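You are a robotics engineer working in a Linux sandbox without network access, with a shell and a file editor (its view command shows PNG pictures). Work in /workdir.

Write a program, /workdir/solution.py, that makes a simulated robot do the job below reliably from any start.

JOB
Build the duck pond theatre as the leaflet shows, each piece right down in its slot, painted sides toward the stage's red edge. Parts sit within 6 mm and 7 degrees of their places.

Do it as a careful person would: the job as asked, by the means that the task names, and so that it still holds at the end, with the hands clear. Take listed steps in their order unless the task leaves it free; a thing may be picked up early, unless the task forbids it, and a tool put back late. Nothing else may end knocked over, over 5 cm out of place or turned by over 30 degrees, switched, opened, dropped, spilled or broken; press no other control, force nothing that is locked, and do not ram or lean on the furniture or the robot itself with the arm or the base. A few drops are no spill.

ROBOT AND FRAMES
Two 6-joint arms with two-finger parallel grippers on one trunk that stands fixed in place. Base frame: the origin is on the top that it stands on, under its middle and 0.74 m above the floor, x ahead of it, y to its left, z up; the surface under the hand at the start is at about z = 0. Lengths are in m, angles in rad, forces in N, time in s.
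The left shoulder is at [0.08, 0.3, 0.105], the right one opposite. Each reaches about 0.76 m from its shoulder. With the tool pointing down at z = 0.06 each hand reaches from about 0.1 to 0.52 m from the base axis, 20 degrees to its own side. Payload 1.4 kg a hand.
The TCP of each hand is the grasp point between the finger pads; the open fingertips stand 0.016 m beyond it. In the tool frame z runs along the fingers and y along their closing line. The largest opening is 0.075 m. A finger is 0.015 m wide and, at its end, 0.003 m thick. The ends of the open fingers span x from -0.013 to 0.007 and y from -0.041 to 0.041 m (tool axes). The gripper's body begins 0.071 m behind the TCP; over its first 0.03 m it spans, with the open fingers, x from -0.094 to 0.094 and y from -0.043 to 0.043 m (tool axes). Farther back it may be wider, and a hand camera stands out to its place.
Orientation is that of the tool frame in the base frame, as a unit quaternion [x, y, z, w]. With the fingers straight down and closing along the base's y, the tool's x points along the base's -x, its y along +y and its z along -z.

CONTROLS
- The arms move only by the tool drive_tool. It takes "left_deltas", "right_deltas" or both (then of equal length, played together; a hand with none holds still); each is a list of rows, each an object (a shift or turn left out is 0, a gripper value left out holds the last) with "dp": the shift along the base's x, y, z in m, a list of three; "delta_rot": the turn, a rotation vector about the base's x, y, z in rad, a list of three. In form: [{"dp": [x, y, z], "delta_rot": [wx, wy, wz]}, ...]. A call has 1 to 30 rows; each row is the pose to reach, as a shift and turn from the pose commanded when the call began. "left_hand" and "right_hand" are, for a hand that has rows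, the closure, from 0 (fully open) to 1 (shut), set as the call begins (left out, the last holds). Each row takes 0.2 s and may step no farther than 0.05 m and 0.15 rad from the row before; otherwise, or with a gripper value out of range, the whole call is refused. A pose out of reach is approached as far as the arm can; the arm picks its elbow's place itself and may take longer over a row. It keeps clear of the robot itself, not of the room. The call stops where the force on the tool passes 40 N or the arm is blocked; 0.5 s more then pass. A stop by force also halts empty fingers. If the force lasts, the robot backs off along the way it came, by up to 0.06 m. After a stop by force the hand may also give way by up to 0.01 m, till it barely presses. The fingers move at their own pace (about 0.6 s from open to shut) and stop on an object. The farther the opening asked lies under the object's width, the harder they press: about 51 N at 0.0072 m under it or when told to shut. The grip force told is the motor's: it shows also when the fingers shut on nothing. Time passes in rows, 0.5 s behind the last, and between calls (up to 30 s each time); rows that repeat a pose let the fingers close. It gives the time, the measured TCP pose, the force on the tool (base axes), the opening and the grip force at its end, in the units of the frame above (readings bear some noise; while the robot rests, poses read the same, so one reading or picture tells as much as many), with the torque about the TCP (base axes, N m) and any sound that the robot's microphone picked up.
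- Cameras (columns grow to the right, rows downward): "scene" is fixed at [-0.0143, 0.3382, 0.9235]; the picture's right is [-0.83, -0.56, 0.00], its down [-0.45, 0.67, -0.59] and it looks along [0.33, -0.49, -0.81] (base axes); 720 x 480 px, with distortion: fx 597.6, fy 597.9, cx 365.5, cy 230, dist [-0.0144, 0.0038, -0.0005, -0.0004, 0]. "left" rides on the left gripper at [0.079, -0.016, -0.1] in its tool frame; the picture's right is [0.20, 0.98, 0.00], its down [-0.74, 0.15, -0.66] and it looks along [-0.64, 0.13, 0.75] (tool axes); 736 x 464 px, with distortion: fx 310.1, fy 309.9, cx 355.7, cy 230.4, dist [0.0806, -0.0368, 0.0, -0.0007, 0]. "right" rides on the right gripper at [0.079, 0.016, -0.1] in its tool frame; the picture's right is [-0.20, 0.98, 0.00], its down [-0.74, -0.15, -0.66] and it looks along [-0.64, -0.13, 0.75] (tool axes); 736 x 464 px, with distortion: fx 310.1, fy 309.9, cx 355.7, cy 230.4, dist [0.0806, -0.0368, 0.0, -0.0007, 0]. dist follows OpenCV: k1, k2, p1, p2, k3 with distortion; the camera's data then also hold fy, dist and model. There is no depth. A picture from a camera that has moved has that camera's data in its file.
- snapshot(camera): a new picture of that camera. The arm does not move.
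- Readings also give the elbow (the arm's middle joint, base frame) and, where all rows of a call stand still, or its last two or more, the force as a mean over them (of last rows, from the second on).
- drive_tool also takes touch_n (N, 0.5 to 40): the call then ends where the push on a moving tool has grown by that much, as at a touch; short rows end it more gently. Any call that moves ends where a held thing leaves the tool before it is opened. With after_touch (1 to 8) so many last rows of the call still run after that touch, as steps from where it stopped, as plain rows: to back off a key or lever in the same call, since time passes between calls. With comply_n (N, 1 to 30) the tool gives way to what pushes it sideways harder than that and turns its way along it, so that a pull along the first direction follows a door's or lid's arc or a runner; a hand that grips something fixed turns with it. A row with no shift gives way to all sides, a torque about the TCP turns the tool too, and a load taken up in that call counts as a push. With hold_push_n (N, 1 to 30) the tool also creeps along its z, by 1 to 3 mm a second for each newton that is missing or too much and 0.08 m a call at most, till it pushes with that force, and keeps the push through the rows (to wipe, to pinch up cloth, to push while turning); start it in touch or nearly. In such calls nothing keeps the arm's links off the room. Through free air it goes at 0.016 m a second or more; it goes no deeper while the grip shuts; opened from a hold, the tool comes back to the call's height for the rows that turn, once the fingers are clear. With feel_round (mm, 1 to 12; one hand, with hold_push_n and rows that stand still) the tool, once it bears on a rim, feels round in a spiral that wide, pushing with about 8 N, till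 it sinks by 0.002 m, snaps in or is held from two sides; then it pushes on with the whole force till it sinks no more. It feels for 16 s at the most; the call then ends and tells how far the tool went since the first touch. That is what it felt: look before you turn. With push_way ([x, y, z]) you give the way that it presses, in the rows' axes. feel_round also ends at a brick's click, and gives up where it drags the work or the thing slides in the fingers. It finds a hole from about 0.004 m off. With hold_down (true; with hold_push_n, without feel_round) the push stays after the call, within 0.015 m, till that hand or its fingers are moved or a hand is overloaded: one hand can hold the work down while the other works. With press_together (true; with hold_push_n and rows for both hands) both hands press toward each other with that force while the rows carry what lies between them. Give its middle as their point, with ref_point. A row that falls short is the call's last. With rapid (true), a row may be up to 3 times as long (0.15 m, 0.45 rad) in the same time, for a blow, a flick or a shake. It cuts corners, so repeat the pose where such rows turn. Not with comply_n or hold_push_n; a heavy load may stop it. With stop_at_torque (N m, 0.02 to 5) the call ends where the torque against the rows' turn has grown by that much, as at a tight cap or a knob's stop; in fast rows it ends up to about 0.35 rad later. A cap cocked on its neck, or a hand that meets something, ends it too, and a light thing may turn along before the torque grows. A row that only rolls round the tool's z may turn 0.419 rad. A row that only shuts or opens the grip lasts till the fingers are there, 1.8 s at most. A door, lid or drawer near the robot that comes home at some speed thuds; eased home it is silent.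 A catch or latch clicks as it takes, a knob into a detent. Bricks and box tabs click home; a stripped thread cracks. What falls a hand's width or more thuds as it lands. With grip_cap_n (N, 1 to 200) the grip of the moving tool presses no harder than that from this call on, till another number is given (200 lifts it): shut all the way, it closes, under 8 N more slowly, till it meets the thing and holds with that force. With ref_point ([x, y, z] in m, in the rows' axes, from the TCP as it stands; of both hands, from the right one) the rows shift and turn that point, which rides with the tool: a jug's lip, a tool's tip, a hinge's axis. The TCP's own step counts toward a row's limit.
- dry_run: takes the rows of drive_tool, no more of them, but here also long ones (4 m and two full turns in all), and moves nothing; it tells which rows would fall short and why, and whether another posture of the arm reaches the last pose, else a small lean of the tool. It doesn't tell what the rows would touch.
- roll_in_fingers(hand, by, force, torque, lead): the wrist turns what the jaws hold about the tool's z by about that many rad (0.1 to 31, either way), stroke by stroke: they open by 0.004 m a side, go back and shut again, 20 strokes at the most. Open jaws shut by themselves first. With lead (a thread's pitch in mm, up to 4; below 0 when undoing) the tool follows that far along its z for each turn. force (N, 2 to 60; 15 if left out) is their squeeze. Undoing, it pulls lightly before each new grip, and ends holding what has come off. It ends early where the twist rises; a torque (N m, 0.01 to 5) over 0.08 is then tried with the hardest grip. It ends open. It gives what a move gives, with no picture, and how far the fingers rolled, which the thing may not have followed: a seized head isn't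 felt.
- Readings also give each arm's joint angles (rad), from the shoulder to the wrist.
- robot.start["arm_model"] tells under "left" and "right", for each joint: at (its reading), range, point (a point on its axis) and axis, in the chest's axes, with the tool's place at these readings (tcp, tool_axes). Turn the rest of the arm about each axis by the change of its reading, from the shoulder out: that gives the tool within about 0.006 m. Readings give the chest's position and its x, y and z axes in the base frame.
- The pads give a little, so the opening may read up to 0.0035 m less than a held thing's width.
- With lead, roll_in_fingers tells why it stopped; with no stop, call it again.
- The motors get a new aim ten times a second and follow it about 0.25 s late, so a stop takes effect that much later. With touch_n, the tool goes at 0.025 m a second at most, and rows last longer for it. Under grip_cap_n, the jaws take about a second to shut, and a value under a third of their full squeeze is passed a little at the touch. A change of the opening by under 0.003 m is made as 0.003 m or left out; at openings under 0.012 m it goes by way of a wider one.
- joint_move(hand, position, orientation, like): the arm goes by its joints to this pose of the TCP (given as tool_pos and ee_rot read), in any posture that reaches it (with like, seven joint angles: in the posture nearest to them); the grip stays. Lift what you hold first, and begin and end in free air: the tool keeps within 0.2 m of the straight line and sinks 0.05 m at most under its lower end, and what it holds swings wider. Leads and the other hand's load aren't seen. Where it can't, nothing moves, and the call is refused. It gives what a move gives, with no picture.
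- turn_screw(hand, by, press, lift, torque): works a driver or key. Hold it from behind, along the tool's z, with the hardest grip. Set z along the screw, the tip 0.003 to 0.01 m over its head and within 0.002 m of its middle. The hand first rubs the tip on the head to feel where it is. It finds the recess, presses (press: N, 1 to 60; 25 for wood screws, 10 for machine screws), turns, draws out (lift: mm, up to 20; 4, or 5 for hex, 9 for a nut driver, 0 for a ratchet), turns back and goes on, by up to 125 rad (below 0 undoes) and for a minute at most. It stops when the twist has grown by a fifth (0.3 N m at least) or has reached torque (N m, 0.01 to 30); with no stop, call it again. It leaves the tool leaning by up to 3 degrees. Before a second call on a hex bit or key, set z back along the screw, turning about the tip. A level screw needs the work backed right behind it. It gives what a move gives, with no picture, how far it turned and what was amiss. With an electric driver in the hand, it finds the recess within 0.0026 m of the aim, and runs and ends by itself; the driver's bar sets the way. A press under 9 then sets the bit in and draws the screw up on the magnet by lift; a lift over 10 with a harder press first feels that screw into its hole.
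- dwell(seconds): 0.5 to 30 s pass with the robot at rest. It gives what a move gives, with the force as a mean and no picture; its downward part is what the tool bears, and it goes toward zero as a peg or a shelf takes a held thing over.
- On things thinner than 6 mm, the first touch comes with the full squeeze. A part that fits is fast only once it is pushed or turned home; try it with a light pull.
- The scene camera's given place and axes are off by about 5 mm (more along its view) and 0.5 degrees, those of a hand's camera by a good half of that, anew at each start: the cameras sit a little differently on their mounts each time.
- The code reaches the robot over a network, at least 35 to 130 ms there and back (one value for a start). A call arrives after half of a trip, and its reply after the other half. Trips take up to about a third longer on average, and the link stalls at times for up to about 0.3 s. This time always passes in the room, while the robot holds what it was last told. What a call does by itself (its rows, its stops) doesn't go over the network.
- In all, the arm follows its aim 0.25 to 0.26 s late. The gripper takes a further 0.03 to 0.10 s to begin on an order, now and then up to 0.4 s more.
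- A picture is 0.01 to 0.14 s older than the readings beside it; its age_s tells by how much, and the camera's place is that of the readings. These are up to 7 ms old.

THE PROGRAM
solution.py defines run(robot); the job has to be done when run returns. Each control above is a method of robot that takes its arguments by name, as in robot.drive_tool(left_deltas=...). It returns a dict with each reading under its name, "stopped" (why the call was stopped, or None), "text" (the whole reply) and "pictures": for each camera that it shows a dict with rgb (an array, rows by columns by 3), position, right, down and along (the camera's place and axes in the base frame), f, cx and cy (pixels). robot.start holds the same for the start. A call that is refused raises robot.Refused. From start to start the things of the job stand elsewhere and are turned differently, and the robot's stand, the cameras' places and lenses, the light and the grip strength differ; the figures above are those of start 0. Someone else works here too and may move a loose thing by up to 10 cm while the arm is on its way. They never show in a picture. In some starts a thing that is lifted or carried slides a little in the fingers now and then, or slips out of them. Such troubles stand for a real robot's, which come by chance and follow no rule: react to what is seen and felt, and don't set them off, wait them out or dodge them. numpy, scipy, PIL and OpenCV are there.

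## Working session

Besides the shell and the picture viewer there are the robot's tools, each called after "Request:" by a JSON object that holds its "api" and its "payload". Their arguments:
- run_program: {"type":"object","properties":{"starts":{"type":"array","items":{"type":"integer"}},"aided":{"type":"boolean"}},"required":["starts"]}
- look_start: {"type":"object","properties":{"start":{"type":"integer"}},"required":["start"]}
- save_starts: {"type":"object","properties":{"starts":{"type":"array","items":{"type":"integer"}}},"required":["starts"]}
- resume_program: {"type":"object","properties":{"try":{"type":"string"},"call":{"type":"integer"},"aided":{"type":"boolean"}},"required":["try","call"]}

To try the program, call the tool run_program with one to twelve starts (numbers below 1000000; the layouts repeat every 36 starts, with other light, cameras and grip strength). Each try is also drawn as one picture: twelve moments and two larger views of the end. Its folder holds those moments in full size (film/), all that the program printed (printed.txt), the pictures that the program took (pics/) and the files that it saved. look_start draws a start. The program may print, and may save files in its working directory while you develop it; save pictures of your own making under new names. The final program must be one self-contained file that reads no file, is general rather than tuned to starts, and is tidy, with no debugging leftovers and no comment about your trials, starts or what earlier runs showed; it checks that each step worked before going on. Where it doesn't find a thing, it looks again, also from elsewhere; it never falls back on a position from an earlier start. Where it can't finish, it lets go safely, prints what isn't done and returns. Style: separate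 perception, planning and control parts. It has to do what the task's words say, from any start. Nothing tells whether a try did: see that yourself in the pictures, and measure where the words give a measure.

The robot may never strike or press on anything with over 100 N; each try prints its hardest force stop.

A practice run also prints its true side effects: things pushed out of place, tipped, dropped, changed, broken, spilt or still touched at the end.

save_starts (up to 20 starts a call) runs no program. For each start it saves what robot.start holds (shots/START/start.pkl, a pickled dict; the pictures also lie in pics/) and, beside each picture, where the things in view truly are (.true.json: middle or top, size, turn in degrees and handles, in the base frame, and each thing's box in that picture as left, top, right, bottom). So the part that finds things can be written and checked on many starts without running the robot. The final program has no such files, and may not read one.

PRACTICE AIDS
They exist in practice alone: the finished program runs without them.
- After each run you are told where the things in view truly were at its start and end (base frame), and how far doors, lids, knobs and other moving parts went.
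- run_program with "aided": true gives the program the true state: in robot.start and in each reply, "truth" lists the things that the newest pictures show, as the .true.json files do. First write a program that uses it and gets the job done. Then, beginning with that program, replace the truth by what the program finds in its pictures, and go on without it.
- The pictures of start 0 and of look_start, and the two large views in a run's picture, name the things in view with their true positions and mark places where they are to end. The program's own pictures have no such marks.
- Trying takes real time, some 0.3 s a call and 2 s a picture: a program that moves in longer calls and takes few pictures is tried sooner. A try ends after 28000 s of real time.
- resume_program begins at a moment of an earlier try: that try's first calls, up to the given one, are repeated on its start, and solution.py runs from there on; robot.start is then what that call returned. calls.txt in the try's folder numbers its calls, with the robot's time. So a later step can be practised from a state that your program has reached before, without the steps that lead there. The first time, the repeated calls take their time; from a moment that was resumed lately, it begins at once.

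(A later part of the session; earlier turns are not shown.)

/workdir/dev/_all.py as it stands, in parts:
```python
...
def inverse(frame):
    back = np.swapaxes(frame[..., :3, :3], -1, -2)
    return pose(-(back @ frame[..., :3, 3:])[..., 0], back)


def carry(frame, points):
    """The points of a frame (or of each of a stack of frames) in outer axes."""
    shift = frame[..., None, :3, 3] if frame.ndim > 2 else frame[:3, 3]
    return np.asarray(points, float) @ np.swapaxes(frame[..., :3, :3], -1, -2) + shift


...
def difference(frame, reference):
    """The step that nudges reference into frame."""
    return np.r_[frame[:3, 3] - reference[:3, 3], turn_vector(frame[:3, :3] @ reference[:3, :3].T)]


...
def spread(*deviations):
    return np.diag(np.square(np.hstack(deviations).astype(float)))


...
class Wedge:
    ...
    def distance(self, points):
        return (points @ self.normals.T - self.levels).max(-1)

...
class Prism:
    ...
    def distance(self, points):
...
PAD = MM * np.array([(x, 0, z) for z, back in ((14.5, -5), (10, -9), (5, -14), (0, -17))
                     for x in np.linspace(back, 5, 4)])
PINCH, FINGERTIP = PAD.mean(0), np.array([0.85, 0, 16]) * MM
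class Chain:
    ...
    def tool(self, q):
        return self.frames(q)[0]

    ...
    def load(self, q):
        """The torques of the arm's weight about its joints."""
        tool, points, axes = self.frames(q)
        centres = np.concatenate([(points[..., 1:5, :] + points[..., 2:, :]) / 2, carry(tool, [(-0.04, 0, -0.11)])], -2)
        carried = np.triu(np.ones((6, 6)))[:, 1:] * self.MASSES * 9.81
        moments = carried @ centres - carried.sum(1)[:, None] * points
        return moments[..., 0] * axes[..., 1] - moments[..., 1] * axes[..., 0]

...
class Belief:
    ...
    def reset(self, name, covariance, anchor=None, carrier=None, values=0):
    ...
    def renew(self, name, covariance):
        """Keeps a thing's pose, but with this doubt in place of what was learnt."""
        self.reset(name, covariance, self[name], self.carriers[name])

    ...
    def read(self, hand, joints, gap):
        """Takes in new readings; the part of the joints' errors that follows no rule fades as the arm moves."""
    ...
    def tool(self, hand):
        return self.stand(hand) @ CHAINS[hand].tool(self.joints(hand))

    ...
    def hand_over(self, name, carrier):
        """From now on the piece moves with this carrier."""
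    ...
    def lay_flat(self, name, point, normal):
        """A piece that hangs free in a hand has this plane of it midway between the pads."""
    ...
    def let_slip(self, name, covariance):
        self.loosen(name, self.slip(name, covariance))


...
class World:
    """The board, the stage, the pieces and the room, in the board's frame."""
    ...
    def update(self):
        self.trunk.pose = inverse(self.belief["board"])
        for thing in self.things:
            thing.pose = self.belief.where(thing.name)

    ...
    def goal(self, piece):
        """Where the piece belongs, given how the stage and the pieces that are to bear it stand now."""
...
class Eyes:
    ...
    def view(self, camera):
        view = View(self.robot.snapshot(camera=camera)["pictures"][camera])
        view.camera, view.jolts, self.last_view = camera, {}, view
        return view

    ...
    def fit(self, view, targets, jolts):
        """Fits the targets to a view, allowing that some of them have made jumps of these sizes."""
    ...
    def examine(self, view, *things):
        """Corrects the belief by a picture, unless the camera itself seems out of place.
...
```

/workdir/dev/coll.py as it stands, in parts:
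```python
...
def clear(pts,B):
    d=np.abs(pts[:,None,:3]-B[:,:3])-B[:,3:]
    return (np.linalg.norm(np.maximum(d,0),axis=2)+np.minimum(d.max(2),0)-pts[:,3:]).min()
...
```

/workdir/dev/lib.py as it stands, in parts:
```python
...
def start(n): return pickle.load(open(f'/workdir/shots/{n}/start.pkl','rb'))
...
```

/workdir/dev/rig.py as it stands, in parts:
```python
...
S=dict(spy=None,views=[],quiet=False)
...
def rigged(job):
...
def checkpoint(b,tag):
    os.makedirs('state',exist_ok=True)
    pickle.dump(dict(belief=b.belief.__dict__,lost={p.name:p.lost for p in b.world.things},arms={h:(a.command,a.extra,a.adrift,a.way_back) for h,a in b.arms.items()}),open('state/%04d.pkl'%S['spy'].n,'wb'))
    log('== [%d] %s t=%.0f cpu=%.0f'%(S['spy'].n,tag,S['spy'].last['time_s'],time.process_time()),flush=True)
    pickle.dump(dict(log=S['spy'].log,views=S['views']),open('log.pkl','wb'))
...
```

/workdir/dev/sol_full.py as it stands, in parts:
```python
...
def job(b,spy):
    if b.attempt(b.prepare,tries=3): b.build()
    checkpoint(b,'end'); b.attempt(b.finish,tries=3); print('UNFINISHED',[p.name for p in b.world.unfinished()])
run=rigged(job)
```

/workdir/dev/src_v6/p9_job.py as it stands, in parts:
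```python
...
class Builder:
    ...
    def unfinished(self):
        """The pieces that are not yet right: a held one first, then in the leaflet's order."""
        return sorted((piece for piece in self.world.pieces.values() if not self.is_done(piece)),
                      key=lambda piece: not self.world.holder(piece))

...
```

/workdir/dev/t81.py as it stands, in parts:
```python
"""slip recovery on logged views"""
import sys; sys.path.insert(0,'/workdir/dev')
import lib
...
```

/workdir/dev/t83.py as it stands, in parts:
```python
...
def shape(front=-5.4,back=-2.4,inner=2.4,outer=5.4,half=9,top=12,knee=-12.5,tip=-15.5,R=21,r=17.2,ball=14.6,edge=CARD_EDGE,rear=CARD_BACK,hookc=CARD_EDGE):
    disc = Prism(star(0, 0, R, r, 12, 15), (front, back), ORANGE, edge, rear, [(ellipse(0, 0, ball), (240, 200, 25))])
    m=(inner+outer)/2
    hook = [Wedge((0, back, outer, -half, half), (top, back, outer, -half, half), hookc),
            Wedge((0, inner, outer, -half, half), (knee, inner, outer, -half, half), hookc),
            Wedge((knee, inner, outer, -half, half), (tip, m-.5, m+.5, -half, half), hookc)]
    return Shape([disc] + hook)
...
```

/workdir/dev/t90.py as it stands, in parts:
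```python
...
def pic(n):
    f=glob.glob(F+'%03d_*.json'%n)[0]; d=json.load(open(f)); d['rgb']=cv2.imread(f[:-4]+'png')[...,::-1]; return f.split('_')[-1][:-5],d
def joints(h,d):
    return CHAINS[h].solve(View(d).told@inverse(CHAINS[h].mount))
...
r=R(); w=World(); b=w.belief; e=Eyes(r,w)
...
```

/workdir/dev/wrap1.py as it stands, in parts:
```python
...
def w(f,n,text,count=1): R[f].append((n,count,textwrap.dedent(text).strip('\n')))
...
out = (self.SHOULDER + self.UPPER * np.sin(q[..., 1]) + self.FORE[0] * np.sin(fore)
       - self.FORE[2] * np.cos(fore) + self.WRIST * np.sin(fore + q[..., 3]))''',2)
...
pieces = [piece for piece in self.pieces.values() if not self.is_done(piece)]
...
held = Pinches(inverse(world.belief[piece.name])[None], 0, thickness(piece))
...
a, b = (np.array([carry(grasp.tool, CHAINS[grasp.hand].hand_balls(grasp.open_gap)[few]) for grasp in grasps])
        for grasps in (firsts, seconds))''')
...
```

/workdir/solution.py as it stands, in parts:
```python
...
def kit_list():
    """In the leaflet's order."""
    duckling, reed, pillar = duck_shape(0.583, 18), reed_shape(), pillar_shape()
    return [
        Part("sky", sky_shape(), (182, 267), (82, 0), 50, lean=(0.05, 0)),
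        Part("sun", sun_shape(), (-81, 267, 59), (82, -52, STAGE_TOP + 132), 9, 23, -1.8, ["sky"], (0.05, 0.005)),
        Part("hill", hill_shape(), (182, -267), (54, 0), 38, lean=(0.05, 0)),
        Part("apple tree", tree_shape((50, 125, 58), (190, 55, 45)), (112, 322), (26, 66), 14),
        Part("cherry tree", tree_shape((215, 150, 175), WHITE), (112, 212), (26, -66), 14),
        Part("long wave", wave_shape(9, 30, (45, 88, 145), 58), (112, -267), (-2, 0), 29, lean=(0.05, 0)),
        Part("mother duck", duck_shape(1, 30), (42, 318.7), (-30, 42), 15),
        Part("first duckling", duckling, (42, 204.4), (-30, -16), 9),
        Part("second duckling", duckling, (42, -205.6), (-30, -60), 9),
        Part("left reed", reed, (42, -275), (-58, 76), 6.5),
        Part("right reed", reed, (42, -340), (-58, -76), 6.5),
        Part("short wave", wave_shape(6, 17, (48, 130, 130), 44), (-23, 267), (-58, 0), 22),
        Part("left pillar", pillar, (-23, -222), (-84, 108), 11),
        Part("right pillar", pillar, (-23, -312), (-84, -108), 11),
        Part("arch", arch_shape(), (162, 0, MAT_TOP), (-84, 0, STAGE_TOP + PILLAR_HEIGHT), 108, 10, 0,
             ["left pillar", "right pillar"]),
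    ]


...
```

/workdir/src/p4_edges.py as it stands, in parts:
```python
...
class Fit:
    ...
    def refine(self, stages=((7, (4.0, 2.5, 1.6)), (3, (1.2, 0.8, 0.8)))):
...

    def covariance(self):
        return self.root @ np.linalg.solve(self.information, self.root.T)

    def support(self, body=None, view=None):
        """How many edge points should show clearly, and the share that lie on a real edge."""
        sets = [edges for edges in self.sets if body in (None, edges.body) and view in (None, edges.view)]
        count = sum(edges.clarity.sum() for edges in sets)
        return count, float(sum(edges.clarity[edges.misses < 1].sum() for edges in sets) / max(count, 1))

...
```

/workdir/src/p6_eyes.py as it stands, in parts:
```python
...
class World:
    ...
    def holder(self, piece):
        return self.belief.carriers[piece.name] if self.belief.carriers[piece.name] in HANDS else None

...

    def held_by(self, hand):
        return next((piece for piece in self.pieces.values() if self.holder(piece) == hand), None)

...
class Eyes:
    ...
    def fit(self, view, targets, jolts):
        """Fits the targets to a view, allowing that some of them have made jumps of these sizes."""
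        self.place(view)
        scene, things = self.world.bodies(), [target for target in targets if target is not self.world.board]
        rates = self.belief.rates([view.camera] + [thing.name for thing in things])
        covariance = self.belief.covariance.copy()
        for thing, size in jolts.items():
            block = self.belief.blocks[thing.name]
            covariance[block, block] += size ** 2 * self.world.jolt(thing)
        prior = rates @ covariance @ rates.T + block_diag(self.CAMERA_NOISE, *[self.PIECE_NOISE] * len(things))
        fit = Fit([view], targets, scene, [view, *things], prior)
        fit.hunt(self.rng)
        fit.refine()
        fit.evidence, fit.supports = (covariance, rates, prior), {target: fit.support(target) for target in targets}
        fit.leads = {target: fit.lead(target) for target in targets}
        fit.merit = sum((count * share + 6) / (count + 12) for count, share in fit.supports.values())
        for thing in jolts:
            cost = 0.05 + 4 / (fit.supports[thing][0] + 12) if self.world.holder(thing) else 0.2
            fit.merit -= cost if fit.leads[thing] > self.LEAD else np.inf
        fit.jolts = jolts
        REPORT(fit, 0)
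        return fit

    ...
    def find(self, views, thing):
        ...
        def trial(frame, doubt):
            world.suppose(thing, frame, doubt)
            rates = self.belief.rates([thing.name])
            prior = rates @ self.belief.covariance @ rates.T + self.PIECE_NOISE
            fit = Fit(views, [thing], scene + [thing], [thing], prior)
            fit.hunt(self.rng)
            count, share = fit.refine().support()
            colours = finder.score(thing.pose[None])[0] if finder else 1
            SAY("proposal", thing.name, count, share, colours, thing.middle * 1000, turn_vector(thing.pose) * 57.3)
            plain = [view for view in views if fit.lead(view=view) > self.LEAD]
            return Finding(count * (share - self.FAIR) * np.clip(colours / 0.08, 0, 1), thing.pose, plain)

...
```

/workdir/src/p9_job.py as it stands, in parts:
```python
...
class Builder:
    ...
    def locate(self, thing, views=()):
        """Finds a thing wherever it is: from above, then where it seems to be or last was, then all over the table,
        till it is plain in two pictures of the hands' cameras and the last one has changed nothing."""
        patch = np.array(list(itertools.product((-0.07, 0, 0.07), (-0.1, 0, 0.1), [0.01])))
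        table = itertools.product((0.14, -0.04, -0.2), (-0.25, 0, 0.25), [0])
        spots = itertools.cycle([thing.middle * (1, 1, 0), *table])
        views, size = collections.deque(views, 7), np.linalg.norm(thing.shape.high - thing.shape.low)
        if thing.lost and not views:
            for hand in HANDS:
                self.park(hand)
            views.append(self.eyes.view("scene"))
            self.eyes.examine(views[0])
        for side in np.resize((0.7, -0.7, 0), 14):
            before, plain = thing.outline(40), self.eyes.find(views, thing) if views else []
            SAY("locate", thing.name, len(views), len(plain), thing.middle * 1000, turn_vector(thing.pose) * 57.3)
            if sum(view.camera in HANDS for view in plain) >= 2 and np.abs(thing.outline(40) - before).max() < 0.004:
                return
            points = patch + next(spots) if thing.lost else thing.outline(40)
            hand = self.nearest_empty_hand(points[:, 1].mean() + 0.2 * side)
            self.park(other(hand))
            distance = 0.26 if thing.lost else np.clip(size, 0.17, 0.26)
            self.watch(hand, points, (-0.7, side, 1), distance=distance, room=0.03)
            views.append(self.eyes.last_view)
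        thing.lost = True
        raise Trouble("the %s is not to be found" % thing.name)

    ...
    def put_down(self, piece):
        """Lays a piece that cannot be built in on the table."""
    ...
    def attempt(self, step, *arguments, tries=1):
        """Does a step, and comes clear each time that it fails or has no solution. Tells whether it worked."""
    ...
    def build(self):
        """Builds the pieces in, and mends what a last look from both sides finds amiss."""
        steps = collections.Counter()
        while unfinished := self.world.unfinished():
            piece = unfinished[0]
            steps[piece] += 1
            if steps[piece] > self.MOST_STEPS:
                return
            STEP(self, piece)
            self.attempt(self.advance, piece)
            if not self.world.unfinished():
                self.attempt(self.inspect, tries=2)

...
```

```bash
cd /workdir; cat >> dev/t90.py <<'E'
def replay(seed):
    b.__dict__.update(pickle.load(open('/tmp/t90.pkl','rb'))); e.rng=np.random.default_rng(seed)
    p=w.pieces['second duckling']; out=[]
    def at(n,l,rr):
        b.read('left',joints('left',pic(l)[1]),0.012); b.read('right',joints('right',pic(rr)[1]),0.003); c,r.p[c]=pic(n)[0],None; return c
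    def look(n,l,rr,slip):
        b.read('left',joints('left',pic(l)[1]),0.012); b.read('right',joints('right',pic(rr)[1]),0.003); c,d=pic(n); r.p[c]=d
        if slip: b.let_slip(p.name,spread(np.array([1,0.12,1,3,10,3])*slip))
        v=e.view(c); s=e.examine(v,p); pin=carry(inverse(b[p.name]),PINCH)*1000
        out.append('%d:%s%s(%.0f,%.0f)'%(n,s.get(p),'J' if v.jolts else '',pin[1],pin[2]))
    b.read('right',joints('right',pic(401)[1]),0.003); c,r.p['right']=pic(401); e.examine(e.view('right'))
    b.reset(p.name,World.IN_SLOT,p.part.seat,'stage'); b.hand_over(p.name,'right'); b.renew(p.name,World.IN_SLOT); b.lay_flat(p.name,np.zeros(3),np.array([1.,0,0]))
    look(391,391,392,0.003); look(392,391,392,0); look(394,394,395,0.001); look(395,394,395,0); look(397,394,397,0)
    look(400,400,401,0.002); look(401,400,401,0); look(409,409,410,0.006); look(410,409,410,0)
    print(seed,*out,flush=True)
for seed in range(int(sys.argv[1]),int(sys.argv[2])): replay(seed)
E
sed -i '/def at(n,l,rr):/,+1d' dev/t90.py; nproc; for k in 0 4 8; do timeout 500 python3 dev/t90.py $k $((k+4)) > /tmp/t90_$k.txt 2>&1 & done; wait; cat /tmp/t90_*.txt
```

```text
2
0 391:True(0,15) 392:TrueJ(0,16) 394:True(0,15) 395:True(1,15) 397:True(1,15) 400:True(1,15) 401:True(1,15) 409:True(2,16) 410:True(1,15)
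1 391:True(0,15) 392:True(1,15) 394:True(1,15) 395:True(1,15) 397:True(1,15) 400:True(1,15) 401:True(1,15) 409:True(2,16) 410:True(1,15)
2 391:True(0,15) 392:True(1,15) 394:True(1,15) 395:True(1,15) 397:True(1,15) 400:True(1,15) 401:True(1,15) 409:True(2,16) 410:True(1,15)
3 391:True(0,15) 392:TrueJ(0,16) 394:True(0,15) 395:True(1,15) 397:True(1,15) 400:True(1,15) 401:True(1,15) 409:True(2,16) 410:True(1,16)
4 391:True(0,15) 392:TrueJ(0,16) 394:True(0,15) 395:True(1,15) 397:True(1,15) 400:True(1,15) 401:True(1,15) 409:True(2,16) 410:True(1,15)
5 391:True(0,15) 392:True(1,15) 394:True(1,15) 395:True(1,15) 397:True(1,15) 400:True(1,15) 401:True(1,15) 409:True(2,16) 410:True(1,15)
6 391:True(0,15) 392:TrueJ(0,16) 394:True(0,15) 395:True(1,15) 397:True(1,15) 400:True(1,15) 401:True(1,15) 409:True(2,16) 410:True(1,16)
7 391:True(0,15) 392:True(1,15) 394:True(1,15) 395:True(1,15) 397:True(1,15) 400:True(1,15) 401:True(1,15) 409:True(2,16) 410:True(1,16)
8 391:True(0,15) 392:True(1,15) 394:True(1,15) 395:True(1,15) 397:True(1,15) 400:True(1,15) 401:True(1,15) 409:True(2,16) 410:True(1,15)
9 391:True(0,15) 392:TrueJ(0,16) 394:True(0,15) 395:True(1,15) 397:True(1,15) 400:True(1,15) 401:True(1,15) 409:True(2,16) 410:True(1,16)
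10 391:True(0,15) 392:TrueJ(0,16) 394:True(0,15) 395:True(1,15) 397:True(1,15) 400:True(1,15) 401:True(1,15) 409:True(2,16) 410:True(1,15)
11 391:True(0,15) 392:TrueJ(0,16) 394:True(0,15) 395:True(1,15) 397:True(1,15) 400:True(1,15) 401:True(1,15) 409:True(2,16) 410:True(1,15)
```

```bash
cd /workdir; python3 - <<'E'
s=open('dev/t90.py').read()
s=s.replace("        v=e.view(c); s=e.examine(v,p)","""        if n in (400,409) and len(sys.argv)>3:
            for j in ({},{p:1},{p:2.5},{p:2.5},{p:2.5},{p:2.5},{p:2.5},{p:2.5}):
                f=e.fit(e.view(c),[w.board,w.stage,p],j); print('  ',n,list(j.values()),'merit %.2f'%f.merit,np.round(f.supports[p],2),np.round(difference(p.pose,w.goal(p))[:3]*1000))
        v=e.view(c); s=e.examine(v,p)""")
open('dev/t90.py','w').write(s)
E
python3 dev/t90.py 0 3 x
```

```text
   400 [] merit 2.63 [39.76  0.83] [-0.  0.  0.]
   400 [1] merit 2.49 [39.26  0.82] [-0.  0.  1.]
   400 [2.5] merit 2.59 [76.67  0.87] [-0. 45.  1.]
   400 [2.5] merit 2.64 [101.79   0.9 ] [-0. 45.  1.]
   400 [2.5] merit 2.62 [97.78  0.89] [-0. 45.  1.]
   400 [2.5] merit 2.61 [101.8    0.87] [-0. 45.  1.]
   400 [2.5] merit 2.63 [101.77   0.89] [-0. 45.  1.]
   400 [2.5] merit 2.63 [101.78   0.89] [-0. 45.  1.]
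   409 [] merit 2.65 [47.67  0.85] [  1. -47.  62.]
   409 [1] merit 2.55 [47.75  0.87] [  1. -47.  62.]
   409 [2.5] merit 2.59 [48.71  0.91] [  1. -47.  62.]
   409 [2.5] merit 2.59 [47.71  0.91] [  1. -47.  62.]
   409 [2.5] merit 2.55 [47.75  0.87] [  1. -47.  62.]
   409 [2.5] merit 2.60 [49.74  0.91] [  1. -47.  62.]
   409 [2.5] merit 2.53 [48.91  0.83] [  1. -47.  62.]
   409 [2.5] merit 2.59 [48.72  0.91] [  1. -47.  62.]
0 391:True(0,15) 392:TrueJ(0,16) 394:True(0,15) 395:True(1,15) 397:True(1,15) 400:True(1,15) 401:True(1,15) 409:True(2,16) 410:True(1,15)
   400 [] merit 2.63 [39.08  0.84] [ 0. -0.  0.]
   400 [1] merit 2.49 [40.02  0.83] [ 0. -0.  0.]
   400 [2.5] merit 2.62 [97.78  0.88] [-0. 45.  1.]
   400 [2.5] merit 2.61 [91.76  0.88] [-0. 45.  1.]
   400 [2.5] merit 2.49 [39.06  0.82] [-0. -0.  0.]
   400 [2.5] merit 2.50 [39.98  0.82] [ 0. -0.  0.]
   400 [2.5] merit 2.65 [101.79   0.91] [-0. 45.  1.]
   400 [2.5] merit 2.49 [40.23  0.82] [ 0. -0.  0.]
   409 [] merit 2.71 [50.72  0.91] [  1. -47.  62.]
   409 [1] merit 2.55 [47.73  0.87] [  1. -47.  62.]
   409 [2.5] merit 2.55 [46.71  0.86] [  1. -47.  62.]
   409 [2.5] merit 2.52 [47.77  0.83] [  1. -47.  62.]
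   409 [2.5] merit 2.59 [47.66  0.91] [  1. -47.  62.]
   409 [2.5] merit 2.59 [48.73  0.91] [  1. -47.  62.]
   409 [2.5] merit 2.60 [49.68  0.92] [  1. -47.  62.]
   409 [2.5] merit 2.57 [46.74  0.89] [  1. -47.  62.]
1 391:True(0,15) 392:True(1,15) 394:True(1,15) 395:True(1,15) 397:True(1,15) 400:True(1,15) 401:True(1,15) 409:True(2,16) 410:True(1,15)
   400 [] merit 2.66 [39.95  0.87] [ 0. -0.  0.]
   400 [1] merit 2.49 [39.21  0.82] [ 0. -0.  0.]
   400 [2.5] merit 2.64 [101.78   0.9 ] [-0. 45.  1.]
   400 [2.5] merit 2.65 [101.79   0.91] [-0. 45.  1.]
   400 [2.5] merit 2.63 [101.78   0.89] [-0. 45.  1.]
   400 [2.5] merit 2.64 [101.78   0.9 ] [-0. 45.  1.]
   400 [2.5] merit 2.63 [101.76   0.89] [-0. 45.  1.]
   400 [2.5] merit 2.63 [101.78   0.89] [-0. 45.  1.]
   409 [] merit 2.67 [47.75  0.87] [  1. -47.  62.]
   409 [1] merit 2.59 [49.73  0.91] [  1. -47.  62.]
   409 [2.5] merit 2.61 [47.67  0.93] [  1. -47.  62.]
   409 [2.5] merit 2.61 [49.72  0.93] [  1. -47.  62.]
   409 [2.5] merit 2.55 [49.73  0.85] [  1. -47.  62.]
   409 [2.5] merit 2.59 [48.73  0.91] [  1. -47.  62.]
   409 [2.5] merit 2.57 [47.73  0.89] [  1. -47.  62.]
   409 [2.5] merit 2.59 [48.74  0.91] [  1. -47.  62.]
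2 391:True(0,15) 392:True(1,15) 394:True(1,15) 395:True(1,15) 397:True(1,15) 400:True(1,15) 401:True(1,15) 409:True(2,16) 410:True(1,15)
```

```bash
cd /workdir; cp -r src dev/src_v11; python3 - <<'E'
import sys; sys.path.insert(0,'dev')
from ed import *
f='src/p6_eyes.py'
s=open(f).read()
s=s.replace('''    def held_by(self, hand):
''','''    def is_possible(self, thing):
        """Whether it can be at its pose: not in the place of another piece, which may look the same,
        and between the fingers if it is held."""
        others = [piece for piece in self.pieces.values() if piece is not thing and not piece.lost]
        if any(np.linalg.norm(piece.middle - thing.middle) < 0.008 for piece in others):
            return False
        hand = self.holder(thing)
        return not hand or thing.shape.distance(carry(inverse(thing.pose) @ self.belief.tool(hand), PAD)).min() < 0.01

    def held_by(self, hand):
''')
s=s.replace('''        fit.refine()
        fit.evidence, fit.supports''','''        fit.refine().reject([thing for thing in things if not self.world.is_possible(thing)])
        fit.evidence, fit.supports''')
s=s.replace('''            count, share = fit.refine().support()
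            colours''','''            fit.refine().reject([] if world.is_possible(thing) else [thing])
            count, share = fit.support()
            colours''')
open(f,'w').write(s)
f='src/p4_edges.py'
s=open(f).read()
s=s.replace('''    def covariance(self):
''','''    def reject(self, bodies):
        """Counts the edges that these bodies have met as those of something else."""
        for edges in self.sets:
            if edges.body in bodies:
                edges.misses[:] = np.inf

    def covariance(self):
''')
open(f,'w').write(s)
E
diff -r src dev/src_v11; python3 dev/t90.py 0 1 x
```

```text
diff -r src/p4_edges.py dev/src_v11/p4_edges.py
272,277d271
<     def reject(self, bodies):
<         """Counts the edges that these bodies have met as those of something else."""
<         for edges in self.sets:
<             if edges.body in bodies:
<                 edges.misses[:] = np.inf
< 
diff -r src/p6_eyes.py dev/src_v11/p6_eyes.py
97,105d96
<     def is_possible(self, thing):
<         """Whether it can be at its pose: not in the place of another piece, which may look the same,
<         and between the fingers if it is held."""
<         others = [piece for piece in self.pieces.values() if piece is not thing and not piece.lost]
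<         if any(np.linalg.norm(piece.middle - thing.middle) < 0.008 for piece in others):
<             return False
<         hand = self.holder(thing)
<         return not hand or thing.shape.distance(carry(inverse(thing.pose) @ self.belief.tool(hand), PAD)).min() < 0.01
< 
243c234
<         fit.refine().reject([thing for thing in things if not self.world.is_possible(thing)])
---
>         fit.refine()
305,306c296
<             fit.refine().reject([] if world.is_possible(thing) else [thing])
<             count, share = fit.support()
---
>             count, share = fit.refine().support()
   400 [] merit 2.63 [39.76  0.83] [-0.  0.  0.]
   400 [1] merit 2.49 [39.26  0.82] [-0.  0.  1.]
   400 [2.5] merit -inf [76.67  0.  ] [-0. 45.  1.]
   400 [2.5] merit -inf [101.79   0.  ] [-0. 45.  1.]
   400 [2.5] merit -inf [97.78  0.  ] [-0. 45.  1.]
   400 [2.5] merit -inf [101.8   0. ] [-0. 45.  1.]
   400 [2.5] merit -inf [101.77   0.  ] [-0. 45.  1.]
   400 [2.5] merit -inf [101.78   0.  ] [-0. 45.  1.]
   409 [] merit 2.65 [47.67  0.85] [  1. -47.  62.]
   409 [1] merit 2.55 [47.75  0.87] [  1. -47.  62.]
   409 [2.5] merit 2.59 [48.71  0.91] [  1. -47.  62.]
   409 [2.5] merit 2.59 [47.71  0.91] [  1. -47.  62.]
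   409 [2.5] merit 2.55 [47.75  0.87] [  1. -47.  62.]
   409 [2.5] merit 2.60 [49.74  0.91] [  1. -47.  62.]
   409 [2.5] merit 2.53 [48.91  0.83] [  1. -47.  62.]
   409 [2.5] merit 2.59 [48.72  0.91] [  1. -47.  62.]
0 391:True(0,15) 392:TrueJ(0,16) 394:True(0,15) 395:True(1,15) 397:True(1,15) 400:True(1,15) 401:True(1,15) 409:True(2,16) 410:True(1,15)
```

```bash
cd /workdir; python3 - <<'E'
f='src/p9_job.py'
s=open(f).read()
s=s.replace('''        """Builds the pieces in, and mends what a last look from both sides finds amiss."""
        steps = collections.Counter()
''','''        """Builds the pieces in, and mends what a last look from both sides finds amiss.
        A held piece with which one step after another fails is laid down, to be found and taken afresh."""
        steps, failures = collections.Counter(), 0
''')
s=s.replace('''            self.attempt(self.advance, piece)
''','''            stuck = failures % 6 == 5 and self.world.holder(piece)
            failures = 0 if self.attempt(self.put_down if stuck else self.advance, piece) else failures + 1
''')
open(f,'w').write(s)
E
grep -n "def choose_rest" -A22 src/p7_plan.py; cat dev/t81.py
cat > dev/sol_put.py <<'E'
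import sys; sys.path.insert(0,'/workdir/dev')
from rig import *
def job(b,spy):
    h=int(spy.start['pictures']['scene']['rgb'].astype(np.int64).sum())
    names=['second duckling','left reed','short wave','right pillar','mother duck','cherry tree','first duckling','right reed','left pillar','long wave']
    forced=[names[(h//2)%len(names)]] if h%2 else []
    print('FORCED',forced)
    advance=b.advance
    def adv(p):
        if p.name in forced and b.world.holder(p):
            b.put_down(p); forced.clear(); print('laid down',p.name,spy.n); return
        return advance(p)
    b.advance=adv
    if b.attempt(b.prepare,tries=3): b.build()
    checkpoint(b,'end'); b.attempt(b.finish,tries=3); print('UNFINISHED',[p.name for p in b.world.unfinished()])
S['limit']=1300
run=rigged(job)
E
cp dev/sol_put.py solution.py; timeout 500 python3 dev/fake.py 0 2>&1 | tail -8
```

```text
485:def choose_rest(space, rng):
486-    """A pose of the tool at which its load and it are as low as can be, 0.02 m over a bare part of the table."""
487-    tools = space.tool(rng.uniform(space.chain.LOW, space.chain.HIGH, (20000, 6)))
488-    points = carry(tools, np.r_[space.load[::8], space.chain.hand_balls(space.gap)[::8]])
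489-    tools = shifted(tools, np.outer(0.025 - points[..., 2].min(1), UP))
490-    heights = carry(tools, space.load[::8])[..., 2].mean(1)
491-    order = np.argsort(heights)
492-    on_table = (np.abs(tools[order, :2, 3]) < (0.25, 0.5)).all(1)
493-    order = order[(space.margin(space.solve(tools[order])) > 0.15) & on_table][:600]
494-    free = order[space.clearance(space.solve(tools[order])) > 0.016]
495-    return tools[free[0]] if len(free) else None
496-
497-
498-def choose_view(world, space, hand, points, facing, rng, distance=0.15, room=0.02):
499-    """Joint angles from which the hand's camera sees the points best: from the side they face, and from no
500-    nearer than the distance."""
501-    chain, mount, target, here = space.chain, world.belief[hand, "mount"], points.mean(0), world.belief.joints(hand)
502-    scene, rival = world.bodies(), world.arm_balls(other(hand))
503-
504-    def framed(local):
505-        x, y = np.moveaxis(local[..., :2] / np.maximum(local[..., 2:], 1e-3), -1, 0)
506-        return np.minimum(1.05 - np.abs(x), np.minimum(y + 0.68, 0.6 * np.abs(x) - 0.05 - y))
507-
"""slip recovery on logged views"""
import sys; sys.path.insert(0,'/workdir/dev')
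import lib
from lib import *
import rig,copy
lib.SAY=lambda *a:0; lib.REPORT=lambda *a:0
rng=np.random.default_rng(int(sys.argv[1])); res=collections.defaultdict(list); t0=time.time()
for f in sorted(glob.glob('/workdir/runs/027_start*'))[int(sys.argv[1])%2::2]:
    st=int(f.split('start')[1]); d=rig.load(27,st); states=sorted(int(os.path.basename(x)[:4]) for x in glob.glob(f+'/state/*.pkl'))
    best={}
    for v in d['views']:
        if v['n'] not in best or v['merit']>best[v['n']]['merit']: best[v['n']]=v
    held=lambda v:[t for t in v['targets'] if t and v['carriers'].get(t) in HANDS]
    cand=[v for v in best.values() if v['camera']!='scene' and held(v) and v['sup'][v['targets'].index(held(v)[0])][1]>0.78 and v['sup'][v['targets'].index(held(v)[0])][0]>25]
    for own in (0,1):
        c=[v for v in cand if (v['carriers'][held(v)[0]]==v['camera'])==own]
        for v in rng.choice(c,int(sys.argv[2]),replace=False):
            class R:
                Refused=Exception; start=next(x[2] for x in d['log'] if x[0]!='snapshot')
                def snapshot(s,camera): p=v['pic']; return {'pictures':{camera:dict(p,rgb=p['rgb'])}}
            b=Builder(R()); rig.restore(b,27,st,max(s for s in states if s<=v['n'])); be=b.belief
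            for h in HANDS: be.read(h,v['readings'][h],v['gaps'][h]); be.ways[h]=v['ways'][h]
            be.anchors['stage']=v['stage']; be.state[be.blocks['stage']]=0
            for name,P in v['pieces'].items():
                car=v['carriers'][name]; be.reset(name,World.IN_SLOT,inverse(v['tools'][car] if car in HANDS else v['stage'] if car=='stage' else v['pieces'][car] if car else np.eye(4))@P,car)
            b.world.update(); piece=b.world.pieces[held(v)[0]]; things=[b.world.pieces[t] for t in v['targets'] if t in b.world.pieces]
            be.let_slip(piece.name,spread(0.001,0.0003,0.001,0.003,0.01,0.003))
            view=b.eyes.view(v['camera']); b.eyes.examine(view,*things); s=b.eyes.examine(view,*things)
            if not s.get(piece): continue
            saved=copy.deepcopy(be.__dict__); truth=piece.outline(40); g=be[piece.name]
            for size in (0,3,6,10):
              for mode in ('look','grip'):
                be.__dict__.update(copy.deepcopy(saved)); r=np.random.default_rng([st,v['n'],size]); a=r.uniform(0,7)
                slip=pose(PINCH+size*MM*np.array([np.cos(a),0,np.sin(a)]),about(1,r.normal()*0.008*size))@pose(-PINCH)
                be.anchors[piece.name]=slip@g; be.state[be.blocks[piece.name]]=0
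                be.let_slip(piece.name,spread(np.array([1,.12,1,3,10,3])*0.001) if mode=='look' else spread(.006,0,.006,0,.06,0))
                be.loosen((v['camera'],'drift'),0.1*spread(be.DRIFT)); b.world.update()
                t=time.process_time(); s=b.eyes.examine(view,*things); err=np.linalg.norm(piece.outline(40)-truth,axis=1).max()
                res[own,mode,size].append((err<0.0015,s.get(piece) is True and err>0.002,s.get(piece) is False,time.process_time()-t))
                if s.get(piece) and err>0.002 and not own and size==0: print('wrong',st,v['n'],piece.name,mode,size,err)
for k in sorted(res): print(k,len(res[k]),'ok %.2f wrong %.2f missed %.2f cpu %.2f'%tuple(np.mean(res[k],0)))
print(time.time()-t0)
FORCED ['right reed']
laid down right reed 359
UNFINISHED []
calls 534 real 118 in calls 1 cpu 118 MB 203
rows 4367
```

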